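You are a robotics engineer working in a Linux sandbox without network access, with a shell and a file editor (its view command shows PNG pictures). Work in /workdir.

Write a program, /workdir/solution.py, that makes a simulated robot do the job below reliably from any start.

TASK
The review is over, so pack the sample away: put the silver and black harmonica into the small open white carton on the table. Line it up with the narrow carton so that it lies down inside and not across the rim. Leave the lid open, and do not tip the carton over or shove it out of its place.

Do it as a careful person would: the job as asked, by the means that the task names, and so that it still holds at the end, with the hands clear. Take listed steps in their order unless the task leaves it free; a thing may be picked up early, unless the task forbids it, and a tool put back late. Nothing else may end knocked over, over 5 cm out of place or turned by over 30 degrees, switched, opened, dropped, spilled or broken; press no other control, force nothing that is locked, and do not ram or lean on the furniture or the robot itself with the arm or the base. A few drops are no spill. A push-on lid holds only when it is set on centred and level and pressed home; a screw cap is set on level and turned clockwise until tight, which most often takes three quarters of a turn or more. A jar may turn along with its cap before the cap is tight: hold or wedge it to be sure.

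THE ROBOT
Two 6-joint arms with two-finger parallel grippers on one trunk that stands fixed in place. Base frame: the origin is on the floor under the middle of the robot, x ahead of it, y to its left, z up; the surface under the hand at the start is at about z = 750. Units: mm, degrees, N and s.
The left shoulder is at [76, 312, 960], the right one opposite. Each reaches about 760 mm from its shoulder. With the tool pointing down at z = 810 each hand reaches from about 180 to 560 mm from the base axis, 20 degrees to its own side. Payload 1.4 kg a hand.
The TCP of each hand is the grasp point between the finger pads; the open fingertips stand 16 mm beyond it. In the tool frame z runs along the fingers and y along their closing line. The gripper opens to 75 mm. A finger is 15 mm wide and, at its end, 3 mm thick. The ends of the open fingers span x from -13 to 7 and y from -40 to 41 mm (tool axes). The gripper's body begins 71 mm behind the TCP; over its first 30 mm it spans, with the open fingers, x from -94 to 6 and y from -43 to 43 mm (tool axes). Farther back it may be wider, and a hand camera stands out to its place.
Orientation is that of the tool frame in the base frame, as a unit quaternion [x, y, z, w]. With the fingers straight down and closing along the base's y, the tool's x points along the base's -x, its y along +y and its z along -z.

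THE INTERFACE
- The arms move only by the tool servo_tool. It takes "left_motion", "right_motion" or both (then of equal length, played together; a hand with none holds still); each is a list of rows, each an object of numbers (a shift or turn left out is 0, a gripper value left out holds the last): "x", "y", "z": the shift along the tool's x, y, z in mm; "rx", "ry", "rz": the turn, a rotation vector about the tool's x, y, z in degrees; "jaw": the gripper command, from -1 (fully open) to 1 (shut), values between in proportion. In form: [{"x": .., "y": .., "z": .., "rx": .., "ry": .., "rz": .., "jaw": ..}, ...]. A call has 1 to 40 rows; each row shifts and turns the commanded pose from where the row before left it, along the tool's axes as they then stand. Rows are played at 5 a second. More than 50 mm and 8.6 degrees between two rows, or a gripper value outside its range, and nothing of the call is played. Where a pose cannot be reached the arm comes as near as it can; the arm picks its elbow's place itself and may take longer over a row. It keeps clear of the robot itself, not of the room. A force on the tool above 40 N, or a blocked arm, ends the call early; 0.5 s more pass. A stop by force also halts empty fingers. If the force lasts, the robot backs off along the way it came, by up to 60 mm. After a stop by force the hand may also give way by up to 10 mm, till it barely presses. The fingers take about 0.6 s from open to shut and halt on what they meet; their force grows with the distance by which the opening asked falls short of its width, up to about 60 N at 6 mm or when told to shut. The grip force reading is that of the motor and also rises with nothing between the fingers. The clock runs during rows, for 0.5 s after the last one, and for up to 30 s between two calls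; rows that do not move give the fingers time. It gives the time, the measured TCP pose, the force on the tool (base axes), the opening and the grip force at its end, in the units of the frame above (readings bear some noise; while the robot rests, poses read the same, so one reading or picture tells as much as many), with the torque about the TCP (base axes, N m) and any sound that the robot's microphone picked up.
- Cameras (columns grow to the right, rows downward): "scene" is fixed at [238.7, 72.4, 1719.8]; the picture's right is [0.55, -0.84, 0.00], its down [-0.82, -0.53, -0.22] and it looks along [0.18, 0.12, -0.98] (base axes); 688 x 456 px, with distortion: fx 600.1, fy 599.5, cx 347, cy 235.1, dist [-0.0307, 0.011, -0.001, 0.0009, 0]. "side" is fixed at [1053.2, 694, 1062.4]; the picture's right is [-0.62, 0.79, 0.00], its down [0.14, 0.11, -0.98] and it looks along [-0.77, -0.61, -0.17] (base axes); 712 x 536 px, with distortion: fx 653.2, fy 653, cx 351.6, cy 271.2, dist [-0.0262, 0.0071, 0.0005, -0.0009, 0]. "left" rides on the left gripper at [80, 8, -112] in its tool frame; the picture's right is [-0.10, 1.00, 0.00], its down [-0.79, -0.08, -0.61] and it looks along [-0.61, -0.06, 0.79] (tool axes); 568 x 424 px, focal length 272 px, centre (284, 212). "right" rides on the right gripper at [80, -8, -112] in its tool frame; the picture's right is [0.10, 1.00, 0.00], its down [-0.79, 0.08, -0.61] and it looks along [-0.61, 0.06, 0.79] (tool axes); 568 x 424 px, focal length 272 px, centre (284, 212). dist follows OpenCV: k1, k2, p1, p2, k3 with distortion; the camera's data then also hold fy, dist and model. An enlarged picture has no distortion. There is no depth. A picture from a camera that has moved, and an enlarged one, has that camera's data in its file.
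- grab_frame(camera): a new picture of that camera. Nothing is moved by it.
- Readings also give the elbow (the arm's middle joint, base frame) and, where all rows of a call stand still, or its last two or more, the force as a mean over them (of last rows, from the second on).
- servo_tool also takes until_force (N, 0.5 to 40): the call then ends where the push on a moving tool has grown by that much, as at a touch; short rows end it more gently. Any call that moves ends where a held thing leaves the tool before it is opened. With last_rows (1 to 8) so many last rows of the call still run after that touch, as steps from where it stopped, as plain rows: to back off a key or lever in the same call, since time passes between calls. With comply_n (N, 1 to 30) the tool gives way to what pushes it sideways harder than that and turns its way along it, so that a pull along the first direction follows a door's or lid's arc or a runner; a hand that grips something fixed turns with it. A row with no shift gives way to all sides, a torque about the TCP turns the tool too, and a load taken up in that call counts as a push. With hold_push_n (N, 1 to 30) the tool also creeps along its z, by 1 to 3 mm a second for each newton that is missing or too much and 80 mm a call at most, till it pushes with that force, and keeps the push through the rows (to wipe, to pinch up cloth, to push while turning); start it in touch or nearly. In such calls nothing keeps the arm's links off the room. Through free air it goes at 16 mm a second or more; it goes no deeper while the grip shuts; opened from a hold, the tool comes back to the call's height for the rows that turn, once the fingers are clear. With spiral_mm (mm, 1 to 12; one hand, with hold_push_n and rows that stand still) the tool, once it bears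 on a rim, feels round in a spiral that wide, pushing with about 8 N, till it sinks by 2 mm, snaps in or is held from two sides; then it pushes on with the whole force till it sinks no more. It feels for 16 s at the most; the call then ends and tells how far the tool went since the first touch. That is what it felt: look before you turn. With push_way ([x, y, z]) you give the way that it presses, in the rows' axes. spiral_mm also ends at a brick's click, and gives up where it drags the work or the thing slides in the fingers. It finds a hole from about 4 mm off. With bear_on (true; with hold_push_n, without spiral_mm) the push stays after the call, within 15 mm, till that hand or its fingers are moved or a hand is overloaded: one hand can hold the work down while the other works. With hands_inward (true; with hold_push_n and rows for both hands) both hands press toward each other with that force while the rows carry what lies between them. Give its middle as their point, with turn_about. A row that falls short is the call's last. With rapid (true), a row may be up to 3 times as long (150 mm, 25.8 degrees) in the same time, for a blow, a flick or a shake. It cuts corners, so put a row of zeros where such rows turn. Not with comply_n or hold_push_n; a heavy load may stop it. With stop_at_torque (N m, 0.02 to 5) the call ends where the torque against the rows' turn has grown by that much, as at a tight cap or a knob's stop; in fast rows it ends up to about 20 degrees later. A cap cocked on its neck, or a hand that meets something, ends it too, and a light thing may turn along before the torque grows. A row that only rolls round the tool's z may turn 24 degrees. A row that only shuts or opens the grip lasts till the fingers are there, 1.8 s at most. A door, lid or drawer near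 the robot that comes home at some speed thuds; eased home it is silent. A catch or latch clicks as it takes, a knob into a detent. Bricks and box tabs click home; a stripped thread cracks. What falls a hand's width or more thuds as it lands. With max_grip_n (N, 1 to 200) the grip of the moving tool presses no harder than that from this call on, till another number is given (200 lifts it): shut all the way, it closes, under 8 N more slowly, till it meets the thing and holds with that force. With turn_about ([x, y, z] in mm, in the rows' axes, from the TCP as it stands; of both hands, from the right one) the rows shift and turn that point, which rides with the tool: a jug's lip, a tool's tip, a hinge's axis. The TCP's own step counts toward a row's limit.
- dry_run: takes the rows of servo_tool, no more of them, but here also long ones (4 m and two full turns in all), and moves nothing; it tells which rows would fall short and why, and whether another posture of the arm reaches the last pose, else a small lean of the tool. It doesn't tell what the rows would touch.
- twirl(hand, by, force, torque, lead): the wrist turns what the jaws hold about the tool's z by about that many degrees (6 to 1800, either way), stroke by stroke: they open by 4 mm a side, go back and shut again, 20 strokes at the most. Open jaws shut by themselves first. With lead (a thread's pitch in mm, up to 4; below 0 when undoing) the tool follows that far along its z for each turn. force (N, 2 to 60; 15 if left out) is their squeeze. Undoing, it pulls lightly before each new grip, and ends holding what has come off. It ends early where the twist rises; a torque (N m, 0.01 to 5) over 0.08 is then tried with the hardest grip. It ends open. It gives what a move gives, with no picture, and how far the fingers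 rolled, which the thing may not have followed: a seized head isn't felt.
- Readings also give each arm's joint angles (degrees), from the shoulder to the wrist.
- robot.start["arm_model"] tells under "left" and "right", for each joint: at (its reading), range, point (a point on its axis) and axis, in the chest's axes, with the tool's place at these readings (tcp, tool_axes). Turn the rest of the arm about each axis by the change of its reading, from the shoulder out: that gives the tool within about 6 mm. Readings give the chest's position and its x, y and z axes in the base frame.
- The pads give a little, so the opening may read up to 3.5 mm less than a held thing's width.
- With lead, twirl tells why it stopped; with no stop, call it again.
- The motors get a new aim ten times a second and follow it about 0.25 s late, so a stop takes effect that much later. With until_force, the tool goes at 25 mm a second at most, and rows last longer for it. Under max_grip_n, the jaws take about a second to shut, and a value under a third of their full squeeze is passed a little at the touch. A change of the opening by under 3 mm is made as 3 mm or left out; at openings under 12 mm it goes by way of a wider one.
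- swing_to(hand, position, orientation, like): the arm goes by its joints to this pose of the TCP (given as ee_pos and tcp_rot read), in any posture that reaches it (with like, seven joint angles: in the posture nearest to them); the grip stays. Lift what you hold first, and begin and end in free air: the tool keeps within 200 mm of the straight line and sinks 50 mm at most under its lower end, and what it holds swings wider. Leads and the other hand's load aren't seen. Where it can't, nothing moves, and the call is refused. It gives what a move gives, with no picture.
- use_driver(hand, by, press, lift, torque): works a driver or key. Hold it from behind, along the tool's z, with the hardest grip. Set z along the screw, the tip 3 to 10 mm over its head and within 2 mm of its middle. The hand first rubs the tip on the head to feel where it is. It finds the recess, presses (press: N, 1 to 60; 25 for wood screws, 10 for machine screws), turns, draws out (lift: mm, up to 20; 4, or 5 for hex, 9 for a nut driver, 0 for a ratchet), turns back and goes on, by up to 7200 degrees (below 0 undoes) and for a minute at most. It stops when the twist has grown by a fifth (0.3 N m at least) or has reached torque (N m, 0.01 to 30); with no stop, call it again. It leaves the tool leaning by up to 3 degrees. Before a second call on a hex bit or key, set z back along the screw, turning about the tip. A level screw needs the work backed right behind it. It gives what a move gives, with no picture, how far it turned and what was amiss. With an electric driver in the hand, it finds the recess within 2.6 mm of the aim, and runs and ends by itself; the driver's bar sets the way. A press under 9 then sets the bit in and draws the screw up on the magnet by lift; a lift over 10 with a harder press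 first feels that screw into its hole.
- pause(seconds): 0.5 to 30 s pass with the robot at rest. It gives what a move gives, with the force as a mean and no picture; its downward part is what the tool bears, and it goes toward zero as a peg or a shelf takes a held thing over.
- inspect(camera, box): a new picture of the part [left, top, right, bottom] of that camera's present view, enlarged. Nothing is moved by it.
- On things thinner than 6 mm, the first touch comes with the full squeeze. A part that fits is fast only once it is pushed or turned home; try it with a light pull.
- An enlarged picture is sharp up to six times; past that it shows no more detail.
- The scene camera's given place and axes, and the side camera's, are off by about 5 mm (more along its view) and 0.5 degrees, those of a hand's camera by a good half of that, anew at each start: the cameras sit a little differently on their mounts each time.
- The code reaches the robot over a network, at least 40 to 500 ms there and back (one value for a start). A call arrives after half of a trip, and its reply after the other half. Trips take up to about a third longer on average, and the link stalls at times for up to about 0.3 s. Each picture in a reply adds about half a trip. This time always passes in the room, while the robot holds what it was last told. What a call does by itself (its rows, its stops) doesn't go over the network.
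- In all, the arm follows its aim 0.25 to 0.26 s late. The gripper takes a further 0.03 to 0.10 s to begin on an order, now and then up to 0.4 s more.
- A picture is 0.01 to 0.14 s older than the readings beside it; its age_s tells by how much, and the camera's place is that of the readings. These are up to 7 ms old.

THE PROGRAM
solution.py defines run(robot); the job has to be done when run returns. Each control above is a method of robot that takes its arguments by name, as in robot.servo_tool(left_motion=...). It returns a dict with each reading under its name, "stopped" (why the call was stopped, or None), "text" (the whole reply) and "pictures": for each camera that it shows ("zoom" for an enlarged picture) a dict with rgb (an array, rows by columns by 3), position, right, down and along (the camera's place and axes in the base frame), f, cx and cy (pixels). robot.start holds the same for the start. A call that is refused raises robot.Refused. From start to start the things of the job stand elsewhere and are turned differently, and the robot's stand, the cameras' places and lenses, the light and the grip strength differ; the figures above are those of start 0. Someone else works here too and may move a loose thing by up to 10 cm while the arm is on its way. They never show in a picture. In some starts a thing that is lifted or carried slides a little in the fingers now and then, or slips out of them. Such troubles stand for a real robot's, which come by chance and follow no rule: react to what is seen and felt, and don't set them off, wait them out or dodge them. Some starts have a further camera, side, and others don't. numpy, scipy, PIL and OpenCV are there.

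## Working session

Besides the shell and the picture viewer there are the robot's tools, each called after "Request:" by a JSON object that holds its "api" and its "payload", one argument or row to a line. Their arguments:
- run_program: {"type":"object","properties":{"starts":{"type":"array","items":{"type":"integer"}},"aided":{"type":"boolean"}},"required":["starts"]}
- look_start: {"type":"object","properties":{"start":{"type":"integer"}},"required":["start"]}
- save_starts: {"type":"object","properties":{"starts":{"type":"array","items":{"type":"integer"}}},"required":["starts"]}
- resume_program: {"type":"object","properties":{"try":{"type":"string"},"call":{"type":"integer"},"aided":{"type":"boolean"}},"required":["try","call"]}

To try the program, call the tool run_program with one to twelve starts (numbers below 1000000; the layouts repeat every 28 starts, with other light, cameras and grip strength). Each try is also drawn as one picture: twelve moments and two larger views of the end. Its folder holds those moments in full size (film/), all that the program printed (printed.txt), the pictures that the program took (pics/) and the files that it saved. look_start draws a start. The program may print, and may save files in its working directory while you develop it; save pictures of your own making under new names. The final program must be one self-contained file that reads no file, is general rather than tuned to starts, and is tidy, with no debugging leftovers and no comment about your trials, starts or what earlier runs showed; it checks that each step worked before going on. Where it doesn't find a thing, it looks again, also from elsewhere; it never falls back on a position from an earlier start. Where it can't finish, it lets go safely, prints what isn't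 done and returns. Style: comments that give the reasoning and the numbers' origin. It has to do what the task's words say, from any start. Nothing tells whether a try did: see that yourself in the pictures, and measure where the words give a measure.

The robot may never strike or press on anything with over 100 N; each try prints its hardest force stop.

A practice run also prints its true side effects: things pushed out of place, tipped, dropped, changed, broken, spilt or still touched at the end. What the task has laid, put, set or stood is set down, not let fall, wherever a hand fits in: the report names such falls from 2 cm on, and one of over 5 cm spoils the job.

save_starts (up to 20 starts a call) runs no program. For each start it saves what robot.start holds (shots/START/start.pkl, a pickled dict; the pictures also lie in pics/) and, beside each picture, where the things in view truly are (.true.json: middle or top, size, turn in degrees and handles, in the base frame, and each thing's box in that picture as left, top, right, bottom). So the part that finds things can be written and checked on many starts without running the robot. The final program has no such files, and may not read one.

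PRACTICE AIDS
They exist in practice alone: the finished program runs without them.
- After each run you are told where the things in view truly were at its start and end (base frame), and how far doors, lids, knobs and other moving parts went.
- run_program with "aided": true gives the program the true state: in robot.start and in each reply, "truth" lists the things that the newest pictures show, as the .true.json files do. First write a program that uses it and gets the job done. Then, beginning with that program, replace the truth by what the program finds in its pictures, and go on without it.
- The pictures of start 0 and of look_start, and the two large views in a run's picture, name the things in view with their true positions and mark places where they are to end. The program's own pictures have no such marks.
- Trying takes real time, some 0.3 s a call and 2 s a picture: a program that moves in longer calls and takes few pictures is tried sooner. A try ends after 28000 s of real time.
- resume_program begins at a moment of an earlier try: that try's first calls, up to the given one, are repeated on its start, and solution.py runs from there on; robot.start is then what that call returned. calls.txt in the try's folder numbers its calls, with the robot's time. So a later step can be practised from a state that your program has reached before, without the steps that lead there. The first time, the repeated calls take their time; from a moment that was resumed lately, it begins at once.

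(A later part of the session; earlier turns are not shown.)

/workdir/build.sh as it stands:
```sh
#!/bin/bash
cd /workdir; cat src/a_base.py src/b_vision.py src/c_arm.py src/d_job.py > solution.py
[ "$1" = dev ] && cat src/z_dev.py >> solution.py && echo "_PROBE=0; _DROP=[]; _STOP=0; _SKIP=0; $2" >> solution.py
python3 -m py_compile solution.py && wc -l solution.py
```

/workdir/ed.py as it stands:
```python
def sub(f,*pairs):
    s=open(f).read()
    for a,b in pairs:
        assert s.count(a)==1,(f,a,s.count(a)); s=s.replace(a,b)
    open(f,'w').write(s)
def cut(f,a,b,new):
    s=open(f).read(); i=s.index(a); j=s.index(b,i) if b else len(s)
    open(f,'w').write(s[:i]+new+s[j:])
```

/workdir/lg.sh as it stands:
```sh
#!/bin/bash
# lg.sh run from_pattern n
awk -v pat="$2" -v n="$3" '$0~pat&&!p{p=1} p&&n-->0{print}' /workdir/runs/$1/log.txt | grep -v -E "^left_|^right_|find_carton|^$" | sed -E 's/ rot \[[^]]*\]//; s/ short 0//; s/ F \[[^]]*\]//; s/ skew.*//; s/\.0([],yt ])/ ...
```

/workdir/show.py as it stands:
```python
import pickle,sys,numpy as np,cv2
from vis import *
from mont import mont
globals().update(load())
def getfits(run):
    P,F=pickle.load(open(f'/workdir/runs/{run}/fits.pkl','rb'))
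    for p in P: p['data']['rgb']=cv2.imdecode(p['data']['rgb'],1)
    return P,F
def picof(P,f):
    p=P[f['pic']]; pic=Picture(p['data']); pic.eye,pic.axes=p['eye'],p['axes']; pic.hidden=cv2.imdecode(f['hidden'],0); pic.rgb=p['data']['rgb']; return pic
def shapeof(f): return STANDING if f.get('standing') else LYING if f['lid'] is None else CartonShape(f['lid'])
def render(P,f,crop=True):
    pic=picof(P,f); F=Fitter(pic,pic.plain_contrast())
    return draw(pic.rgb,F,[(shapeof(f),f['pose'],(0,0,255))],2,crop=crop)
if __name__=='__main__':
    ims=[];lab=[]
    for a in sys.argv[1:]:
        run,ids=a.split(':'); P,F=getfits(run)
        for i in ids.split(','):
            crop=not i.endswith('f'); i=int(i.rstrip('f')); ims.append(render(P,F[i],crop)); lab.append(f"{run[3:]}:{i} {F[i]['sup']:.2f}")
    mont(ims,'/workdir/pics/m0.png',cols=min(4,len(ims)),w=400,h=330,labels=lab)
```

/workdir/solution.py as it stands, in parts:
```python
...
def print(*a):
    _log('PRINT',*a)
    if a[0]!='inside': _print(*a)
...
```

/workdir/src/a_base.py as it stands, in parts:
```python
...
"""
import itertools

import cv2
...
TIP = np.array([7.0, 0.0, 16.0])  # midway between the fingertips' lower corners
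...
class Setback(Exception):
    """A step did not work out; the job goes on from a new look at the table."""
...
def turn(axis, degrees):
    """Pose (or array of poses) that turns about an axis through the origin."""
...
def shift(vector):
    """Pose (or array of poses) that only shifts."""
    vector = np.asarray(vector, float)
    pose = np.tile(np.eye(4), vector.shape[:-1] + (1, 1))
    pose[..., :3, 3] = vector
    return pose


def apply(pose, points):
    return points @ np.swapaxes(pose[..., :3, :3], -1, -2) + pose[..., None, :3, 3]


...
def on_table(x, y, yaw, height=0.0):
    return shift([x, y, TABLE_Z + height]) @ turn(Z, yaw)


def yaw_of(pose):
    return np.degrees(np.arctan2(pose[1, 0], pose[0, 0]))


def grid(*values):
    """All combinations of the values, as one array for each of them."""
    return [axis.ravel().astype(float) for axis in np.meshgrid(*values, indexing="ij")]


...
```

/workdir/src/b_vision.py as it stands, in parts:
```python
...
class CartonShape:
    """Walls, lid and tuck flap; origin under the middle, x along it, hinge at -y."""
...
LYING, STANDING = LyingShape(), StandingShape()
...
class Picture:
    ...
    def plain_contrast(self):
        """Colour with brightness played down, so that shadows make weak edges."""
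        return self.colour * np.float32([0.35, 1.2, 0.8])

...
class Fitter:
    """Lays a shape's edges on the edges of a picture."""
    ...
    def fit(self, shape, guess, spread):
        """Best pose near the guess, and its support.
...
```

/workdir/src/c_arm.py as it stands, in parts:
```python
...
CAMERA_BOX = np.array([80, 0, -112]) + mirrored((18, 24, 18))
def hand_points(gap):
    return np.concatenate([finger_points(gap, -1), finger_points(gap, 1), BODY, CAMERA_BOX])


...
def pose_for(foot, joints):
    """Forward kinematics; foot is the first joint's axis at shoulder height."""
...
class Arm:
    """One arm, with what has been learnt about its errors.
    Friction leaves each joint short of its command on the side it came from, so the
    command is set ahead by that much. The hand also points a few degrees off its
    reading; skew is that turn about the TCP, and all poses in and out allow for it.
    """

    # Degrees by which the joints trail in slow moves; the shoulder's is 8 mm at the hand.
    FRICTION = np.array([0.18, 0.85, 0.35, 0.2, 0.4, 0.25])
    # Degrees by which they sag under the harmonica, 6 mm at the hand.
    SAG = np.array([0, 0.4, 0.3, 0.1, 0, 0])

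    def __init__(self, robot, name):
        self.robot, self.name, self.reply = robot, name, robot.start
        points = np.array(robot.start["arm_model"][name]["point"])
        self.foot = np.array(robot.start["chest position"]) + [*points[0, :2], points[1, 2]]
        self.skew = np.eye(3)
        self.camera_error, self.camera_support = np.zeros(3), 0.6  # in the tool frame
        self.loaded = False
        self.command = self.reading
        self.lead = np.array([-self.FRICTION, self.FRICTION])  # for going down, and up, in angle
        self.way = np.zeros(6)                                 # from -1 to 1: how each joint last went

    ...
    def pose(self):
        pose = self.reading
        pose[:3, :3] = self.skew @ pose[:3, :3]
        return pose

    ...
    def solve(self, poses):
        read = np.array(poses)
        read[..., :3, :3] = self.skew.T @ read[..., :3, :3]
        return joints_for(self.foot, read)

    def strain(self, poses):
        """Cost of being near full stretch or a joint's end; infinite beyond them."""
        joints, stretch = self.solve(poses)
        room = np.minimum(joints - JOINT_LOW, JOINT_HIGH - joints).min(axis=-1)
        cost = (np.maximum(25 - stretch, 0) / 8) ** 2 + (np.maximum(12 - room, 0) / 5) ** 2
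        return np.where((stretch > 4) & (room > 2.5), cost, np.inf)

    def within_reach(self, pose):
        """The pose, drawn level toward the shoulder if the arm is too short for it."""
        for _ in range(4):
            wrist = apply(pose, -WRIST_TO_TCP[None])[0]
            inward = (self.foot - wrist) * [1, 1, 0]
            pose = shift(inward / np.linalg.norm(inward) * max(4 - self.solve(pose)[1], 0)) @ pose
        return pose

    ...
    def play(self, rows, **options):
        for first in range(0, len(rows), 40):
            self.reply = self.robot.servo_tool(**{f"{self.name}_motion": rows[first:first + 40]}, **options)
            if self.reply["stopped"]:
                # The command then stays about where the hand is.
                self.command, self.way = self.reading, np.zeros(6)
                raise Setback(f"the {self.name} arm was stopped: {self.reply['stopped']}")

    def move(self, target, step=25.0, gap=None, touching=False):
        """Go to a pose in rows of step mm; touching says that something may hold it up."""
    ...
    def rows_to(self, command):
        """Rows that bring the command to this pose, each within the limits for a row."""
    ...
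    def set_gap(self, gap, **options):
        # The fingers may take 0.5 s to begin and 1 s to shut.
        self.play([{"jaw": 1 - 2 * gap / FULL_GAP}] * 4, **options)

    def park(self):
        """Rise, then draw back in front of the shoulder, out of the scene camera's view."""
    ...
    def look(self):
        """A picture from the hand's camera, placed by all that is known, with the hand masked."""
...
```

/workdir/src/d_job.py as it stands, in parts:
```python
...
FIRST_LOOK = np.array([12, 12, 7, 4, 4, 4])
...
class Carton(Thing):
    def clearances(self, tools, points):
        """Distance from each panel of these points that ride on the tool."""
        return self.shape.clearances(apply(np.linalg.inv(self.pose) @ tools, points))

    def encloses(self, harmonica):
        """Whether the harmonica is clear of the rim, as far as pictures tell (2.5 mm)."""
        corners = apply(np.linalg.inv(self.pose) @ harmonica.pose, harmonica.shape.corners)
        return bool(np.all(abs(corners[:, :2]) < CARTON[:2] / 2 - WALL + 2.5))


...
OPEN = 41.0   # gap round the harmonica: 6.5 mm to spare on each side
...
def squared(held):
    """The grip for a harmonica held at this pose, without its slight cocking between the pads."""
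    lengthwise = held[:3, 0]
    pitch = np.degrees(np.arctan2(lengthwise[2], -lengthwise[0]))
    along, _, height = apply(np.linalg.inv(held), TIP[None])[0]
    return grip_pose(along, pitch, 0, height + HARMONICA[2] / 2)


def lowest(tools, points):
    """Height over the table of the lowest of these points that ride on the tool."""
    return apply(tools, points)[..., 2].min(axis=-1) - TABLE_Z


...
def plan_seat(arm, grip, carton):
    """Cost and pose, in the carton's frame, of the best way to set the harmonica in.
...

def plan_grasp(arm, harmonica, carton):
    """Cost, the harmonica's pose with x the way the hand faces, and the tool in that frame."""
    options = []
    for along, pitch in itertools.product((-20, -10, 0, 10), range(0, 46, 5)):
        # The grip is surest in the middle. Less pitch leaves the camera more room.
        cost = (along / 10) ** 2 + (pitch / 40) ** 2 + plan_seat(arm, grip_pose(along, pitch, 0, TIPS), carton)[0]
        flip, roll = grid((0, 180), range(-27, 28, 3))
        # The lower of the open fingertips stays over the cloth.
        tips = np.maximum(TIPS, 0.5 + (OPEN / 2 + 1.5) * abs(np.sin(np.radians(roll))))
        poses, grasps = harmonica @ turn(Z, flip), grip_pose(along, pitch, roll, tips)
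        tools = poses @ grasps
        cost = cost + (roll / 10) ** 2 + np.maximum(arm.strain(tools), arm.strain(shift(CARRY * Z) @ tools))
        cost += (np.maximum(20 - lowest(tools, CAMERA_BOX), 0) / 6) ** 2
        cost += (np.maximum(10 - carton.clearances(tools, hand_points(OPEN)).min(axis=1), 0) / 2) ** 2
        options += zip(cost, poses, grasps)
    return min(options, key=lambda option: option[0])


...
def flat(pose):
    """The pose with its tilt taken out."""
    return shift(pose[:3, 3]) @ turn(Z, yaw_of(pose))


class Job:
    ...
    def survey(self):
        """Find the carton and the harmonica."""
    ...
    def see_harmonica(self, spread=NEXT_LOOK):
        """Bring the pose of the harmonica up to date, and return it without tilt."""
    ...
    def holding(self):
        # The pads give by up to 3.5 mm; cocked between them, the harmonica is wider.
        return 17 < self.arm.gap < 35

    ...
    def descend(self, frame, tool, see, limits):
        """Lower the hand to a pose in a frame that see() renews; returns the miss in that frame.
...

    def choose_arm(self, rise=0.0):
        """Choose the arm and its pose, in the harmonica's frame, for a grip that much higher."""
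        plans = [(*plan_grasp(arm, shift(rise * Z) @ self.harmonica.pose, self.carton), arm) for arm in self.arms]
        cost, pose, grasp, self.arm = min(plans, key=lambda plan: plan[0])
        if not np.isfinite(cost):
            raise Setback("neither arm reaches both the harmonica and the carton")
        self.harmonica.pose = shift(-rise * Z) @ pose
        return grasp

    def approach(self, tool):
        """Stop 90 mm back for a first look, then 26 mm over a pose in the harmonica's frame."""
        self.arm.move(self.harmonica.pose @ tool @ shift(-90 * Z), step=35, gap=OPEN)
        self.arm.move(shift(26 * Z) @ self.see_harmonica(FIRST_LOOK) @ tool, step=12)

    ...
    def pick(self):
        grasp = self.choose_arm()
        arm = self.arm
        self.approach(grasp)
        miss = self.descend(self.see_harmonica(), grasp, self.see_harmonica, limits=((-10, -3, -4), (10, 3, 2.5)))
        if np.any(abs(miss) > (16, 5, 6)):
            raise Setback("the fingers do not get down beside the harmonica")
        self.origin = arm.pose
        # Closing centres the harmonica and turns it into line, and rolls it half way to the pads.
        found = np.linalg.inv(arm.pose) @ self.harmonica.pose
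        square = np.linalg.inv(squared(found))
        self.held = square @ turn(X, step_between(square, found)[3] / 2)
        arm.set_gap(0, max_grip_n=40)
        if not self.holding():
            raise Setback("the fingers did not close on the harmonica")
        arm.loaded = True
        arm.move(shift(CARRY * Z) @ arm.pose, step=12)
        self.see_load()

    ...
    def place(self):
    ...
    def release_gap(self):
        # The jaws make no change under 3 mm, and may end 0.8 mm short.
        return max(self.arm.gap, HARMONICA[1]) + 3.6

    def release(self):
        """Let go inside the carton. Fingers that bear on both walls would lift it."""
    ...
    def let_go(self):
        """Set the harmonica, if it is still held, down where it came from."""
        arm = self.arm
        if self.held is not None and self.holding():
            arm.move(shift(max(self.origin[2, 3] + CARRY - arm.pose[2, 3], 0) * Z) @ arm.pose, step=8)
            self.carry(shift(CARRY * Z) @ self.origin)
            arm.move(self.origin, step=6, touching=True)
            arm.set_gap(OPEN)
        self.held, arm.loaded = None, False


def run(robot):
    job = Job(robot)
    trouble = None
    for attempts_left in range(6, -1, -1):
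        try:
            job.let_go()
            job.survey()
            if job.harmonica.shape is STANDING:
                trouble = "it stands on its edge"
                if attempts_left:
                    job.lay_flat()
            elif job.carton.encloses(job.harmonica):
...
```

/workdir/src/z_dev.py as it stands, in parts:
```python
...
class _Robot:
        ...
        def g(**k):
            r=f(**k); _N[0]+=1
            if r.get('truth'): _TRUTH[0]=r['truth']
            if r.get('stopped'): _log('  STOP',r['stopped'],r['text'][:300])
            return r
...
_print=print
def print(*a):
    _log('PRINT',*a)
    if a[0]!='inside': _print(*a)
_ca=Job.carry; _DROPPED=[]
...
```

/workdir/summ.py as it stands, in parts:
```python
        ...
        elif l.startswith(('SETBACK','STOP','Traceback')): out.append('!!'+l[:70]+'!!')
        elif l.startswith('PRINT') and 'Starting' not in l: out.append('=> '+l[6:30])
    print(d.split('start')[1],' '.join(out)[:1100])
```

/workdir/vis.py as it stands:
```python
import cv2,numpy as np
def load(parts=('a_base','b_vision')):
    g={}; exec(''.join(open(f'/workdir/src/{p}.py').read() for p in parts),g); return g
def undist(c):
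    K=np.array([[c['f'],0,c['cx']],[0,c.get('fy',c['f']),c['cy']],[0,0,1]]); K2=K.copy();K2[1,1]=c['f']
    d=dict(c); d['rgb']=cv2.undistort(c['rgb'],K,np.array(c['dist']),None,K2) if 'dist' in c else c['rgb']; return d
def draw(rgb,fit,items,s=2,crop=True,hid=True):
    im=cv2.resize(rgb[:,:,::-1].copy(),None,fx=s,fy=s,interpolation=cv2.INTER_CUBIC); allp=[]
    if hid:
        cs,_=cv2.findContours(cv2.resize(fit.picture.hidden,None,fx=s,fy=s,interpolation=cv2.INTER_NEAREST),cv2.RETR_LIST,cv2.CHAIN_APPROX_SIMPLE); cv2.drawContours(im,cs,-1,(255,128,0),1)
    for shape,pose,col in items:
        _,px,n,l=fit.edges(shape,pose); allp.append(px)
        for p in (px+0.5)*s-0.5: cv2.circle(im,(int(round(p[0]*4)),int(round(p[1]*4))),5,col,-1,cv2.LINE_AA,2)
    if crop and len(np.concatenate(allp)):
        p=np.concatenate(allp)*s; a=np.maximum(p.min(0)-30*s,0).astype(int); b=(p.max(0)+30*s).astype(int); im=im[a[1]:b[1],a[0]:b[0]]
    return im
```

```bash
cd /workdir && cat src/a_base.py src/b_vision.py src/c_arm.py src/d_job.py > solution.py && cat >> solution.py <<'E'

def run(robot):
    np.set_printoptions(precision=1,suppress=True,linewidth=200)
    job=Job(robot); job.survey()
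    T={t['name']:t for t in robot.start['truth']}['carton']
    true=on_table(T['centre'][0],T['centre'][1],yaw_of(job.carton.pose))
    for arm in job.arms[::-1]:
        c=job.carton.pose[:3,3]-arm.foot; sw=np.degrees(np.arctan2(c[1],c[0]))
        guess=job.carton.pose; spread=FIRST_LOOK*1.3
        for el in (66,56,48,43,39,36,33,30,27,33,39,48):
            # shoulder angle that keeps the TCP at 880
            sh=np.arange(20,80,0.1); J=np.column_stack([0*sh+sw,sh,0*sh+el,165-sh-el,0*sh,0*sh+sw*0])
            P=pose_for(arm.foot,J); k=abs(P[:,2,3]-885).argmin()
            arm.play(arm.rows_to(P[k])+[{"x":0.0}]*2)
            pic=arm.look(); pose,sup=Fitter(pic,pic.plain_contrast()).fit(job.carton.shape,guess,spread)
            if sup>0.6: guess=pose; spread=FIRST_LOOK
            tool=true@np.linalg.inv(pose)@arm.pose
            R=turn(Z,-sw)[:3,:3]
            print(arm.name[0],np.array(arm.reply[arm.name+'_joint angles'])[[1,3,4]],f'{sup:.2f}',R@(tool-arm.pose)[:3,3],R@Rotation.from_matrix(tool[:3,:3]@arm.pose[:3,:3].T).as_rotvec(degrees=True),R@(arm.reading-P[k])[:3,3])
        arm.park()
E
```

```text
(no output)
```

Request:
{"api": "run_program", "payload": {
  "starts": [35],
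  "aided": true
}}

```text
start 35: the program ran to its end; ended at 68 s after 55 calls; force stops 0; side effects: none; picture: runs/019_start35/film.png
truly, at the start (base frame, mm): harmonica middle [600.0, 130.0, 761.0], turned -90.0 degrees; carton middle [550.0, -53.0, 765.0], turned -26.0 degrees; small carton lid middle [530.0, -93.0, 797.0], turned to 140.0 degrees (shut 0.0, open 150.0); scale power button middle [494.0, -304.0, 768.0], slid to -0.0 (shut 0.0, open 2.0); tare button middle [494.0, -396.0, 768.0], slid to -0.0 (shut 0.0, open 2.0); digital scale middle [550.0, -350.0, 760.0], turned -90.0 degrees; pocket clip middle [673.0, -98.0, 752.0], turned -94.0 degrees; zip bag middle [680.0, -103.0, 754.0], its own corners [[665.0, -69.0, 752.0], [657.0, -131.0, 754.0], [697.0, -135.0, 755.0], [703.0, -73.0, 755.0]], 100% lying open; calliper slider middle [483.0, -494.0, 757.0], slid to 12.0 (shut 0.0, open 145.0)
truly, at the end (base frame, mm): harmonica middle [600.0, 130.0, 761.0], turned -90.0 degrees; carton middle [550.0, -53.0, 765.0], turned -26.0 degrees; scale power button middle [494.0, -304.0, 768.0], slid to -0.0 (shut 0.0, open 2.0); tare button middle [494.0, -396.0, 768.0], slid to -0.0 (shut 0.0, open 2.0); calliper slider middle [483.0, -494.0, 757.0], slid to 12.0 (shut 0.0, open 145.0); digital scale middle [550.0, -350.0, 760.0], turned -90.0 degrees; digital calliper middle [474.0, -551.0, 754.0], turned -90.0 degrees; small carton lid middle [530.0, -93.0, 797.0], turned to 140.0 degrees (shut 0.0, open 150.0)
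truly, parts that move: small carton lid turns from 0 (shut) to 150 (open) degrees: 140 at the start, 140 to 140 on the way, 140 at the end; scale power button slides from 0 (shut) to 2 (open) mm: -0 at the start, -0 to -0 on the way, -0 at the end; tare button slides from 0 (shut) to 2 (open) mm: -0 at the start, -0 to -0 on the way, -0 at the end; calliper slider slides from 0 (shut) to 145 (open) mm: 12 at the start, 12 to 12 on the way, 12 at the end; turntable button slides from 0 (shut) to 2 (open) mm: -0 at the start, -0 to -0 on the way, -0 at the end
r [42.2 66.9 55.1] 0.93 [ -6.2 -12.9  -6.3] [0.7 3.1 1. ] [-0.3 -2.7  3.8]
r [48.  56.9 59.3] 0.94 [ -6.3 -13.3  -4.7] [0.5 3.6 1.1] [ 0.4 -3.2  3.5]
r [52.3 49.1 62.9] 0.96 [ -7.2 -13.   -5.9] [0.6 3.3 1. ] [ 0.3 -3.2  3.1]
r [55.2 43.7 65.3] 0.96 [ -8.4 -13.   -6.2] [0.6 3.1 0.9] [ 1.  -2.9  3.2]
r [57.  40.3 66.8] 0.97 [ -9.3 -12.8  -6.7] [0.5 3.  0.9] [ 0.8 -2.9  3.7]
r [58.5 37.5 68.3] 0.97 [-10.2 -12.6  -7.2] [0.5 3.  0.9] [ 0.2 -2.6  3.4]
r [60.5 33.5 70. ] 0.97 [-12.4 -12.2  -8.5] [0.4 2.8 0.8] [ 1.8 -2.6  4.5]
r [61.7 31.2 71.2] 0.97 [-14.1 -12.6  -8.7] [0.5 2.8 0.9] [ 1.5 -2.1  4.4]
r [62.8 28.9 72.2] 0.96 [-16.5 -12.2  -9.2] [0.3 2.8 0.9] [ 1.4 -2.3  5.8]
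r [63.  31.8 71.4] 0.96 [-12.9 -12.3  -7.9] [0.4 3.  0.9] [-1.4 -2.  -9.6]
r [59.  38.6 68.3] 0.97 [-10.5 -12.3  -7.1] [0.4 3.1 1. ] [-1.8 -1.9 -6.5]
r [53.8 48.  63.9] 0.96 [ -7.9 -13.2  -6.2] [0.7 3.4 1. ] [-1.8 -1.4 -4.3]
l [42.4 66.9 55.3] 0.96 [-4.1  5.8  2.3] [ 3.3  4.5 -1.7] [-1.6 -1.7  2. ]
l [48.1 56.8 59.5] 0.96 [-2.4  3.1  0.4] [ 4.1  4.6 -1.6] [-0.1 -0.8  3.3]
l [52.4 48.7 63.4] 0.96 [-2.2  0.6 -1.6] [ 5.1  4.4 -1.4] [-0.5 -0.3  3.8]
l [55.  44.  65.5] 0.97 [-2.   1.5 -0.6] [ 4.7  4.7 -1.4] [-0.9 -0.2  4.1]
l [57.2 39.8 67.5] 0.96 [-2.2  1.6 -1.1] [ 4.9  4.9 -1.6] [-0.3 -0.4  4.1]
l [58.7 37.  68.9] 0.96 [-2.9  1.  -1.7] [ 4.9  4.6 -1.5] [-0.5 -0.1  3.9]
l [60.5 33.7 70.3] 0.95 [-3.3  0.1 -2.3] [ 5.2  4.7 -1.4] [0.3 0.  4. ]
l [61.8 31.2 71.6] 0.96 [-4.1  0.1 -2.6] [ 5.2  4.7 -1.3] [-0.4  0.   3.6]
l [64.  27.6 73.4] 0.96 [-6.3  0.7 -2.8] [ 5.2  4.8 -1.5] [-0.5 -0.2  0.9]
l [63.2 30.7 72.2] 0.96 [-5.8  1.2 -3.4] [ 5.   4.6 -1.5] [-1.1  0.  -7. ]
l [59.1 38.  68.6] 0.96 [-3.1  0.7 -2.4] [ 5.2  4.7 -1.5] [-0.3 -0.1 -3.9]
l [54.2 47.2 64.4] 0.97 [-3.   0.1 -2.4] [ 5.2  4.3 -1.5] [-0.9  0.2 -4. ]
```

```bash
cd /workdir && cat t_plan.py && python3 - <<'E'
from ed import *
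sub('src/c_arm.py',
('''    SAG = np.array([0, 0.4, 0.3, 0.1, 0, 0])
''','''    SAG = np.array([0, 0.4, 0.3, 0.1, 0, 0])
    # The last mm of stretch are left unused: with the elbow within 20 degrees of straight,
    # the readings of both place and force become unreliable.
    RESERVE = 8.0
'''),
('(stretch > 4)','(stretch > self.RESERVE + 1)'),
('max(4 - self.solve(pose)[1], 0)','max(self.RESERVE - self.solve(pose)[1], 0)'))
sub('src/d_job.py',
('def plan_grasp(arm, harmonica, carton):','def plan_grasp(arm, harmonica, carton, flips=(0, 180)):'),
('flip, roll = grid((0, 180), range(-27, 28, 3))','flip, roll = grid(flips, range(-27, 28, 3))'))
cut('src/d_job.py','    def choose_arm','        miss = self.descend(self.see_harmonica()','''    def approach(self):
        """Bring the better placed hand over the harmonica; returns the grasp in its frame."""
        plans = [(*plan_grasp(arm, self.harmonica.pose, self.carton), arm) for arm in self.arms]
        cost, expected, grasp, self.arm = min(plans, key=lambda plan: plan[0])
        if not np.isfinite(cost):
            raise Setback("neither arm reaches both the harmonica and the carton")
        self.harmonica.pose = expected
        self.arm.move(expected @ grasp @ shift(-90 * Z), step=35, gap=OPEN)
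        # By this arm's readings both things may lie 20 mm farther off, so plan once more.
        frame = self.see_harmonica(FIRST_LOOK)
        carton = Carton(self.carton.shape, shift((frame - expected)[:3, 3]) @ self.carton.pose)
        cost, _, grasp = plan_grasp(self.arm, frame, carton, flips=(0,))
        if not np.isfinite(cost):
            raise Setback("the harmonica is out of reach")
        self.arm.move(shift(30 * Z) @ frame @ grasp, step=12)
        return grasp

    def lay_flat(self):
        """Tip the harmonica off its edge with one fingertip, away from the carton."""
        away = self.harmonica.pose[:3, 3] - self.carton.pose[:3, 3]
        grasp = self.approach()
        away = np.sign(away @ self.harmonica.pose[:3, 1]) * Y
        # The fingertip goes 3 mm from its side and 7 mm under its top, where it tips sooner than it slides.
        fingertip = apply(grasp, TIP[None] - OPEN / 2 * np.sign(grasp[1, 1]) * away)[0]
        beside = -(LYING.height / 2 + 3) * away + (STANDING.height / 2 - 7) * Z
        tool = shift((beside - fingertip) * [0, 1, 1]) @ grasp
        frame = self.see_harmonica()
        self.arm.move(frame @ shift(18 * Z) @ tool, step=6)
        frame = self.see_harmonica()
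        # That point of it goes 16 mm on and 9 mm up before it falls.
        for across, up in ((0, 0), (4, 0), (26, 10)):
            self.arm.move(frame @ shift(across * away + up * Z) @ tool, step=3, touching=True)

    def pick(self):
        grasp = self.approach()
        arm = self.arm
''')
E
sed -n '/def approach/,/def carry/p' src/d_job.py | tail -32
```

```text
import pickle,time,numpy as np
from vis import *
globals().update(load(('a_base','b_vision','c_arm','d_job')))
np.set_printoptions(precision=1,suppress=True,linewidth=200)
class R: pass
for s,(dx,dy) in ((0,(0,0)),(1,(50,0)),(3,(0,-50)),(11,(0,-100)),(12,(0,50)),(16,(50,50))):
    r=R(); r.start=pickle.load(open(f'shots/{s}/start.pkl','rb'))
    C=Carton(on_table(550+dx,-53+dy,-26),CartonShape(140)); H=on_table(600+dx,130+dy,-90,10.5)
    for n in('left','right'):
        t=time.time(); arm=Arm(r,n); c,h,g=plan_grasp(arm,H,C)
        sq=squared(np.linalg.inv(g)); cs,seat=plan_seat(arm,sq,C)
        print(s,n,f'cost {c:.1f} yaw {yaw_of(h):.0f} tips {apply(g,TIP[None])[0]} pitch {np.degrees(np.arcsin(g[0,2])):.0f} roll {np.degrees(np.arctan2(g[2,1],g[1,1])):.0f} | seat {cs:.1f}',seat[:3,3],Rotation.from_matrix(seat[:3,:3]).as_rotvec(degrees=True),C.clearances(C.pose@seat@sq,hand_points(34)),f'{time.time()-t:.1f}s')
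        grasp = self.approach()
        away = np.sign(away @ self.harmonica.pose[:3, 1]) * Y
        # The fingertip goes 3 mm from its side and 7 mm under its top, where it tips sooner than it slides.
        fingertip = apply(grasp, TIP[None] - OPEN / 2 * np.sign(grasp[1, 1]) * away)[0]
        beside = -(LYING.height / 2 + 3) * away + (STANDING.height / 2 - 7) * Z
        tool = shift((beside - fingertip) * [0, 1, 1]) @ grasp
        frame = self.see_harmonica()
        self.arm.move(frame @ shift(18 * Z) @ tool, step=6)
        frame = self.see_harmonica()
        # That point of it goes 16 mm on and 9 mm up before it falls.
        for across, up in ((0, 0), (4, 0), (26, 10)):
            self.arm.move(frame @ shift(across * away + up * Z) @ tool, step=3, touching=True)

    def pick(self):
        grasp = self.approach()
        arm = self.arm
        miss = self.descend(self.see_harmonica(), grasp, self.see_harmonica, limits=((-10, -3, -4), (10, 3, 2.5)))
        if np.any(abs(miss) > (16, 5, 6)):
            raise Setback("the fingers do not get down beside the harmonica")
        self.origin = arm.pose
        # Closing centres the harmonica and turns it into line, and rolls it half way to the pads.
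        found = np.linalg.inv(arm.pose) @ self.harmonica.pose
        square = np.linalg.inv(squared(found))
        self.held = square @ turn(X, step_between(square, found)[3] / 2)
        arm.set_gap(0, max_grip_n=40)
        if not self.holding():
            raise Setback("the fingers did not close on the harmonica")
        arm.loaded = True
        arm.move(shift(CARRY * Z) @ arm.pose, step=12)
        self.see_load()

    def carry(self, target):
```

```bash
cd /workdir && python3 - <<'E'
from ed import *
sub('src/d_job.py',('self.arm.move(shift(30 * Z) @ frame @ grasp, step=12)','self.arm.move(shift(26 * Z) @ frame @ grasp, step=12)'))
cut('src/d_job.py','    def lay_flat','    def pick(','''    def lay_flat(self):
        """Tip the harmonica off its edge with one fingertip, away from the carton."""
        from_carton = (self.harmonica.pose - self.carton.pose)[:3, 3]
        grasp = self.approach()
        away = np.copysign(Y, from_carton @ self.harmonica.pose[:3, 1])
        # The fingertip goes 3 mm from its side and 7 mm under its top: pushed there, it tips
        # sooner than it slides. That spot moves 16 mm on and 9 mm up before it falls.
        beside = -(LYING.height / 2 + 3) * away + (STANDING.height / 2 - 7) * Z
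        fingertip = apply(grasp, TIP[None] - OPEN / 2 * away)[0]
        tool = shift((beside - fingertip) * (Y + Z)) @ grasp
        frame = self.see_harmonica()
        for across, up in ((0, 0), (4, 0), (26, 10)):
            self.arm.move(frame @ shift(across * away + up * Z) @ tool, step=3, touching=True)

''')
cut('src/d_job.py','def run(robot):',None,'''def run(robot):
    job = Job(robot)
    trouble = "it was not seen there"
    for attempts_left in range(6, -1, -1):
        try:
            job.let_go()
            job.survey()
            standing = job.harmonica.shape is STANDING
            if job.carton.encloses(job.harmonica):
                # Tipping it over in there would shove the light carton.
                print("The harmonica lies in the carton" + (", though on its edge." if standing else "."))
                return
            if attempts_left and standing:
                job.lay_flat()
            elif attempts_left:
                job.pick()
                job.place()
                job.release()
        except (Setback, robot.Refused) as setback:
            trouble = setback
            print(f"Setback: {setback}.")
    job.give_up()
    print(f"Not done: the harmonica does not lie in the carton ({trouble}).")
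''')
sub('src/d_job.py',('''        self.held, arm.loaded = None, False

''','''        self.held, arm.loaded = None, False

    def give_up(self):
        """Free the hand even if the way back is blocked: lower the load where it is, and leave."""
        arm = self.arm
        if self.held is not None and self.holding():
            with contextlib.suppress(Setback, self.robot.Refused):
                arm.move(shift((self.origin - arm.pose)[2, 3] * Z) @ arm.pose, step=4, touching=True)
            with contextlib.suppress(Setback, self.robot.Refused):
                arm.set_gap(self.release_gap())
        with contextlib.suppress(Setback, self.robot.Refused):
            arm.park()

'''))
sub('src/a_base.py',('import itertools\n','import contextlib\nimport itertools\n'))
sub('src/z_dev.py',("if a[0]!='inside': _print(*a)","_print(*a)"))
sub('summ.py',("'Starting' not in l","'Setback' not in l"))
E
cat > t_plan.py <<'E'
import pickle,time,numpy as np
for _f in ("a_base","b_vision","c_arm","d_job"): exec(open(f"/workdir/src/{_f}.py").read())
np.set_printoptions(precision=0,suppress=True,linewidth=200)
class R: pass
for s,(dx,dy) in ((0,(0,0)),(1,(50,0)),(3,(0,-50)),(11,(0,-100)),(12,(0,50)),(16,(50,50))):
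    r=R(); r.start=pickle.load(open(f'shots/{s}/start.pkl','rb'))
    for n in('left','right'):
      out=[]
      for off in (0,12,25):
        arm=Arm(r,n); u=np.array([575+dx,40+dy])-arm.foot[:2]; u=u/np.linalg.norm(u)*off
        C=Carton(CartonShape(140),on_table(550+dx+u[0],-53+dy+u[1],-26)); H=on_table(600+dx+u[0],130+dy+u[1],-90,10.5)
        t=time.time(); c,h,g=plan_grasp(arm,H,C)
        sq=squared(np.linalg.inv(g)); cs,seat=plan_seat(arm,sq,C)
        out.append(f'c{c:.1f} p{np.degrees(np.arcsin(g[0,2])):.0f} r{np.degrees(np.arctan2(g[2,1],g[1,1])):.0f} el{arm.solve(h@g)[0][2]:.0f}/{arm.solve(C.pose@seat@sq)[0][2]:.0f}' if np.isfinite(c) else 'inf')
      print(s,n,' | '.join(out),f'{time.time()-t:.1f}s')
E
python3 t_plan.py; ./build.sh dev "_DROP=[15,25,30,35,42]"
```

```text
0 left c2.6 p30 r9 el52/50 | c4.2 p40 r9 el49/54 | c5.4 p40 r12 el50/52 0.1s
0 right c12.9 p45 r-27 el47/76 | c27.0 p45 r-27 el42/72 | inf 0.1s
1 left c8.3 p40 r18 el48/60 | c9.3 p40 r21 el49/53 | c11.3 p45 r24 el48/49 0.1s
1 right inf | inf | inf 0.1s
3 left c4.6 p40 r9 el52/52 | c5.2 p45 r9 el48/62 | c6.3 p45 r12 el48/55 0.1s
3 right c8.7 p40 r-24 el50/78 | c10.4 p40 r-27 el48/73 | c12.8 p45 r-27 el48/79 0.1s
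11 left c5.4 p45 r9 el50/47 | c8.2 p45 r12 el50/46 | c13.3 p45 r15 el51/44 0.1s
11 right c5.6 p35 r-18 el47/82 | c7.1 p35 r-21 el46/81 | c8.8 p40 r-24 el50/78 0.1s
12 left c1.6 p30 r9 el56/60 | c2.2 p30 r12 el57/53 | c3.5 p30 r12 el49/53 0.1s
12 right inf | inf | inf 0.1s
16 left c6.5 p40 r18 el49/52 | c8.3 p35 r21 el50/50 | c10.5 p40 r24 el49/51 0.1s
16 right inf | inf | inf 0.1s
1226 solution.py
```

Request:
{"api": "run_program", "payload": {
  "starts": [35],
  "aided": true
}}

```text
start 35: the program ran to its end; ended at 153 s after 86 calls; force stops 0; side effects: none; picture: runs/020_start35/film.png
truly, at the start (base frame, mm): harmonica middle [600.0, 130.0, 761.0], turned -90.0 degrees; carton middle [550.0, -53.0, 765.0], turned -26.0 degrees; small carton lid middle [530.0, -93.0, 797.0], turned to 140.0 degrees (shut 0.0, open 150.0); scale power button middle [494.0, -304.0, 768.0], slid to -0.0 (shut 0.0, open 2.0); tare button middle [494.0, -396.0, 768.0], slid to -0.0 (shut 0.0, open 2.0); digital scale middle [550.0, -350.0, 760.0], turned -90.0 degrees; pocket clip middle [673.0, -98.0, 752.0], turned -94.0 degrees; zip bag middle [680.0, -103.0, 754.0], its own corners [[665.0, -69.0, 752.0], [657.0, -131.0, 754.0], [697.0, -135.0, 755.0], [703.0, -73.0, 755.0]], 100% lying open; calliper slider middle [483.0, -494.0, 757.0], slid to 12.0 (shut 0.0, open 145.0)
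truly, at the end (base frame, mm): harmonica middle [600.0, 89.0, 765.0], turned -20.0 degrees; carton middle [550.0, -55.0, 765.0], turned -24.0 degrees; scale power button middle [494.0, -304.0, 768.0], slid to -0.0 (shut 0.0, open 2.0); tare button middle [494.0, -396.0, 768.0], slid to -0.0 (shut 0.0, open 2.0); calliper slider middle [483.0, -494.0, 757.0], slid to 12.0 (shut 0.0, open 145.0); digital scale middle [550.0, -350.0, 760.0], turned -90.0 degrees; digital calliper middle [474.0, -551.0, 754.0], turned -90.0 degrees; small carton lid middle [532.0, -96.0, 797.0], turned to 141.3 degrees (shut 0.0, open 150.0)
truly, parts that move: small carton lid turns from 0 (shut) to 150 (open) degrees: 140 at the start, 140 to 141.3 on the way, 141.3 at the end; scale power button slides from 0 (shut) to 2 (open) mm: -0 at the start, -0 to -0 on the way, -0 at the end; tare button slides from 0 (shut) to 2 (open) mm: -0 at the start, -0 to -0 on the way, -0 at the end; calliper slider slides from 0 (shut) to 145 (open) mm: 12 at the start, 12 to 12 on the way, 12 at the end
DROP 25 H[574.0, 9.0, 765.0]y-21.0t90 C[550.0, -55.0, 765.0]y-24.0t0
Setback: dropped on purpose.
Not done: the harmonica does not lie in the carton (dropped on purpose).
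```

```bash
cd /workdir && ./lg.sh 020_start35 DROP 36 | grep -v -E "^plan|LID|park"
```

```text
DROP 25 H[574, 9, 765]y-21t90 C[550, -55, 765]y-24t0
SETBACK dropped on purpose
PRINT Setback: dropped on purpose.
[26] fit16 fit_standing S sup 0.92 at [571.6 4.2 764.2] yaw 159.1 d [3.3 -0.6 -0.6 -0. 0. -2.9] H[574, 9, 765]y-21t90 C[550, -55, 765]y-24t0
[27] t44 approach [527.7 20.9 855. ] miss [0.8 -0. -0.9] gap 40.6
[28] fit17 fit_standing S sup 0.90 at [577.1 -3.4 769.2] yaw -19.5 d [7.9 -5.2 4.4 0.2 1.1 1.4] H[574, 9, 765]y-21t90 C[550, -55, 765]y-24t0
[29] t47 approach [575.2 -2.8 807.5] miss [1.5 -1.9 -0.5] gap 40.6
[30] fit18 fit_standing S sup 0.85 at [577.3 -2.1 770.3] yaw -19.8 d [-0.2 1.3 1.1 -0.1 -0.2 -0.3] H[574, 9, 765]y-21t90 C[550, -55, 765]y-24t0
[31] t50 lay_flat [577.9 5.1 794.4] miss [-5.8 1. -10.4] gap 40.6
[32] t52 lay_flat [579.2 8.9 794.4] miss [-0.7 -0.3 -1.5] gap 40.6
[33] t54 lay_flat [586.7 29.6 804.4] miss [-6.7 -1.5 -12.3] gap 40.6
[38] fit23 fit_standing S sup 0.92 at [576.7 18.9 764.1] yaw 157.3 d [3.3 -0.6 -0.6 -0. 0. 1.3] H[579, 24, 765]y-23t90 C[550, -55, 765]y-24t0
[39] t67 approach [533.4 37. 855. ] miss [-1.8 -1.8 1.7] gap 40.6
[40] fit24 fit_standing S sup 0.92 at [582.4 11.8 769.2] yaw -21.1 d [8. -4.3 4.4 0.2 1.4 1.6] H[579, 24, 765]y-23t90 C[550, -55, 765]y-24t0
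[41] t70 approach [580.6 12.5 807.5] miss [-0.4 2.5 -1. ] gap 40.6
[42] fit25 fit_standing S sup 0.84 at [582. 14.6 770.1] yaw -21.3 d [-1.4 2.5 0.9 -0.4 -0.3 -0.2] H[579, 24, 765]y-23t90 C[550, -55, 765]y-24t0
```

```bash
cd /workdir && python3 - <<'E'
import pickle,numpy as np
np.set_printoptions(precision=2,suppress=True,linewidth=200)
M=pickle.load(open('/workdir/runs/020_start35/moves.pkl','rb'))
k=[i for i,m in enumerate(M) if m['who']=='lay_flat']
for i in [k[0]-2,k[0]-1]+k[:3]+[k[3]-2,k[3]-1]+k[3:6]:
    m=M[i]; print(m['who'][:5],'d',(m['aim']-m['q0'])[:4],'lead',(m['c']-m['aim'])[:4],'trail',(m['c']-m['q'])[:4],'way',m['way'][:4],m['miss'].round(0))
E
grep -E "^plan" runs/020_start35/log.txt | sed -n '4,6p'; grep -E "fit_standing S sup 0.[6-9]" runs/020_start35/log.txt | sed -E 's/.*(H\[[^ ]* [^ ]* [^ ]*).*/\1/' | uniq
```

```text
appro d [-38.67  53.44 -32.44 -51.42] lead [-0.14  1.07 -0.53 -0.69] trail [-0.2   1.22 -1.19  0.28] way [-1.  1. -1. -1.] [ 1. -0. -1.]
appro d [  0.29  18.24 -23.37   5.68] lead [-0.09  1.2  -1.13  0.18] trail [ 0.04  1.11 -1.31  1.05] way [ 1.  1. -1.  1.] [ 1. -2. -1.]
lay_f d [ 1.02  0.22  2.28 -1.99] lead [0.03 1.12 0.38 0.18] trail [ 0.12  0.75 -0.9   0.71] way [ 1.  1.  1. -1.] [ -6.   1. -10.]
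lay_f d [ 0.51 -0.6  -0.81  0.27] lead [ 0.03  0.04 -1.29  0.96] trail [ 0.2  -0.51 -0.37  0.09] way [ 1. -1. -1.  1.] [-1. -0. -1.]
lay_f d [ 2.48 -2.41  2.23 -0.43] lead [0.03 0.04 0.38 0.18] trail [ 0.46 -1.04  0.2  -0.15] way [ 1. -1.  1. -1.] [ -7.  -1. -12.]
appro d [-35.68  51.27 -31.17 -52.25] lead [-0.2   0.86 -0.61  0.18] trail [ 0.13  0.77  0.11 -0.86] way [-1.  1. -1. -1.] [-2. -2.  2.]
appro d [  0.36  17.69 -21.23   3.21] lead [0.53 0.78 0.03 0.18] trail [ 0.36  0.92 -0.38  0.21] way [ 1.  1. -1.  1.] [-0.  2. -1.]
lay_f d [ 0.83  0.31  2.37 -2.98] lead [ 0.38  0.91  0.45 -0.72] trail [ 0.26  0.47  0.38 -0.39] way [ 1.  1.  1. -1.] [ 0.  1. -4.]
lay_f d [ 0.3  -0.59  0.21  0.18] lead [ 0.38 -0.43  0.45  0.21] trail [ 0.31 -0.86  0.29 -0.01] way [ 1. -1.  1.  1.] [-2.  2. -6.]
lay_f d [ 2.28 -1.85  0.26  0.73] lead [ 0.38 -0.43  0.42  0.21] trail [ 0.42 -1.08 -0.01 -0.08] way [ 1.   -1.    0.93  1.  ] [-5.  1. -9.]
plan left cost 1.4 yaw -21 tips [ 0.  0. -5.] pitch 30 roll 0
plan right cost 2.5 yaw -21 tips [ 0.  0. -5.] pitch 35 roll 6
plan left cost 1.7 yaw -20 tips [ 0.  0. -5.] pitch 30 roll 0
H[574.0, 9.0, 765.0]y-21.0t90
H[579.0, 24.0, 765.0]y-23.0t90
H[586.0, 42.0, 765.0]y-24.0t90
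H[591.0, 56.0, 765.0]y-25.0t90
H[596.0, 72.0, 765.0]y-19.0t90
H[600.0, 89.0, 765.0]y-20.0t90
```

```bash
cd /workdir && python3 - <<'E'
from ed import *
cut('src/d_job.py','    def lay_flat','        self.origin = arm.pose','''    def reach_down(self, grasp):
        miss = self.descend(self.see_harmonica(), grasp, self.see_harmonica, limits=((-10, -3, -4), (10, 3, 2.5)))
        if np.any(abs(miss) > (16, 5, 6)):
            raise Setback("the fingers do not get down beside the harmonica")

    def lay_flat(self):
        """Roll the harmonica off its edge, held by its upper half and with its foot on the cloth."""
        grasp, carton = self.approach()
        arm, grasp = self.arm, shift(5 * Z) @ grasp
        self.reach_down(grasp)
        # It passes its balance at 37 degrees; it is rolled to the side that has room.
        side, roll = grid((-1, 1), (48, 55))
        foot = shift(np.outer(side, LYING.height / 2 * Y) - STANDING.height / 2 * Z)
        rolled = flat(self.harmonica.pose) @ foot @ turn(X, -side * roll) @ np.linalg.inv(foot)
        tools = rolled @ squared(np.linalg.inv(grasp))
        room = np.minimum(carton.clearances(tools, hand_points(OPEN)).min(axis=1), lowest(tools, CAMERA_BOX))
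        cost = arm.strain(tools) + (np.maximum(15 - room, 0) / 2) ** 2 - roll / 5
        if not np.isfinite(cost.min()):
            raise Setback("the hand cannot roll the harmonica over here")
        arm.set_gap(0, max_grip_n=15)
        arm.move(shift(-3 * Z) @ tools[cost.argmin()], step=3, touching=True)
        # It now leans on the lower finger, and lies down as that is drawn away.
        arm.set_gap(LYING.height + 10)
        arm.move(arm.pose @ shift(-35 * Z), step=4)

    def pick(self):
        grasp, _ = self.approach()
        arm = self.arm
        self.reach_down(grasp)
''')
sub('src/d_job.py',
('''        carton = Carton(self.carton.shape, shift((frame - expected)[:3, 3]) @ self.carton.pose)
        cost, _, grasp = plan_grasp(self.arm, frame, carton, flips=(0,))''','''        self.carton.pose = shift((frame - expected)[:3, 3]) @ self.carton.pose
        cost, _, grasp = plan_grasp(self.arm, frame, self.carton, flips=(0,))'''),
('grasp, carton = self.approach()\n        arm, grasp = self.arm, shift(5 * Z) @ grasp','grasp = shift(5 * Z) @ self.approach()\n        arm = self.arm'),
('grasp, _ = self.approach()','grasp = self.approach()'),
('room = np.minimum(carton.clearances(tools, hand_points(OPEN)).min(axis=1), lowest(tools, CAMERA_BOX))',
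 'room = np.minimum(self.carton.clearances(tools, hand_points(OPEN)).min(axis=1), lowest(tools, CAMERA_BOX))'))
E
cat > t_off.py <<'E'
from t_fing import *
# is the offset seen at the harmonica's first look a help for the carton's first look?
A=[]
for d in sorted(glob.glob('/workdir/runs/01[1-4]_start*')):
    P,F=pickle.load(open(d+'/fits.pkl','rb'))
    h=[f for f in F if f['who']=='see_harmonica' and f['spread'][0]==12]; c=[f for f in F if f['who']=='see_carton' and f['spread'][0]==12]
    if h and c and c[0]['sup']>0.7:
        a=(h[0]['pose']-h[0]['guess'])[:3,3]; b=(c[0]['pose']-c[0]['guess'])[:3,3]; A.append(np.r_[a,b])
A=np.array(A); print(len(A),'rms carton offset',np.sqrt((A[:,3:]**2).mean(0)),'after taking the harmonica offset',np.sqrt(((A[:,3:]-A[:,:3])**2).mean(0)), 'max',abs(A[:,3:]).max(0),abs(A[:,3:]-A[:,:3]).max(0))
E
python3 t_off.py
```

```text
19 rms carton offset [6.5 5.1 7.4] after taking the harmonica offset [4.9 5.6 7.6] max [13.4 10.6 12.9] [13.2 12.5 14.8]
```

```bash
cd /workdir && ./build.sh dev "_DROP=[15,25,30,35,42]"
```

```text
1235 solution.py
```

Request:
{"api": "run_program", "payload": {
  "starts": [35],
  "aided": true
}}

```text
start 35: the program ran to its end; ended at 117 s after 73 calls; force stops 0; side effects: none; picture: runs/021_start35/film.png
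truly, at the start (base frame, mm): harmonica middle [600.0, 130.0, 761.0], turned -90.0 degrees; carton middle [550.0, -53.0, 765.0], turned -26.0 degrees; small carton lid middle [530.0, -93.0, 797.0], turned to 140.0 degrees (shut 0.0, open 150.0); scale power button middle [494.0, -304.0, 768.0], slid to -0.0 (shut 0.0, open 2.0); tare button middle [494.0, -396.0, 768.0], slid to -0.0 (shut 0.0, open 2.0); digital scale middle [550.0, -350.0, 760.0], turned -90.0 degrees; pocket clip middle [673.0, -98.0, 752.0], turned -94.0 degrees; zip bag middle [680.0, -103.0, 754.0], its own corners [[665.0, -69.0, 752.0], [657.0, -131.0, 754.0], [697.0, -135.0, 755.0], [703.0, -73.0, 755.0]], 100% lying open; calliper slider middle [483.0, -494.0, 757.0], slid to 12.0 (shut 0.0, open 145.0)
truly, at the end (base frame, mm): harmonica middle [546.0, -48.0, 763.0], turned -23.0 degrees; carton middle [551.0, -50.0, 765.0], turned -23.0 degrees; scale power button middle [494.0, -304.0, 768.0], slid to -0.0 (shut 0.0, open 2.0); tare button middle [494.0, -396.0, 768.0], slid to -0.0 (shut 0.0, open 2.0); calliper slider middle [483.0, -494.0, 757.0], slid to 12.0 (shut 0.0, open 145.0); digital scale middle [550.0, -350.0, 760.0], turned -90.0 degrees; digital calliper middle [474.0, -551.0, 754.0], turned -90.0 degrees; small carton lid middle [534.0, -91.0, 797.0], turned to 140.5 degrees (shut 0.0, open 150.0)
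truly, parts that move: small carton lid turns from 0 (shut) to 150 (open) degrees: 140 at the start, 140 to 140.5 on the way, 140.5 at the end; scale power button slides from 0 (shut) to 2 (open) mm: -0 at the start, -0 to -0 on the way, -0 at the end; tare button slides from 0 (shut) to 2 (open) mm: -0 at the start, -0 to -0 on the way, -0 at the end; calliper slider slides from 0 (shut) to 145 (open) mm: 12 at the start, 12 to 12 on the way, 12 at the end; turntable button slides from 0 (shut) to 2 (open) mm: -0 at the start, -0 to -0 on the way, -0 at the end
DROP 25 H[575.0, 9.0, 765.0]y-10.0t90 C[552.0, -51.0, 765.0]y-24.0t0
Setback: dropped on purpose.
The harmonica lies in the carton.
```

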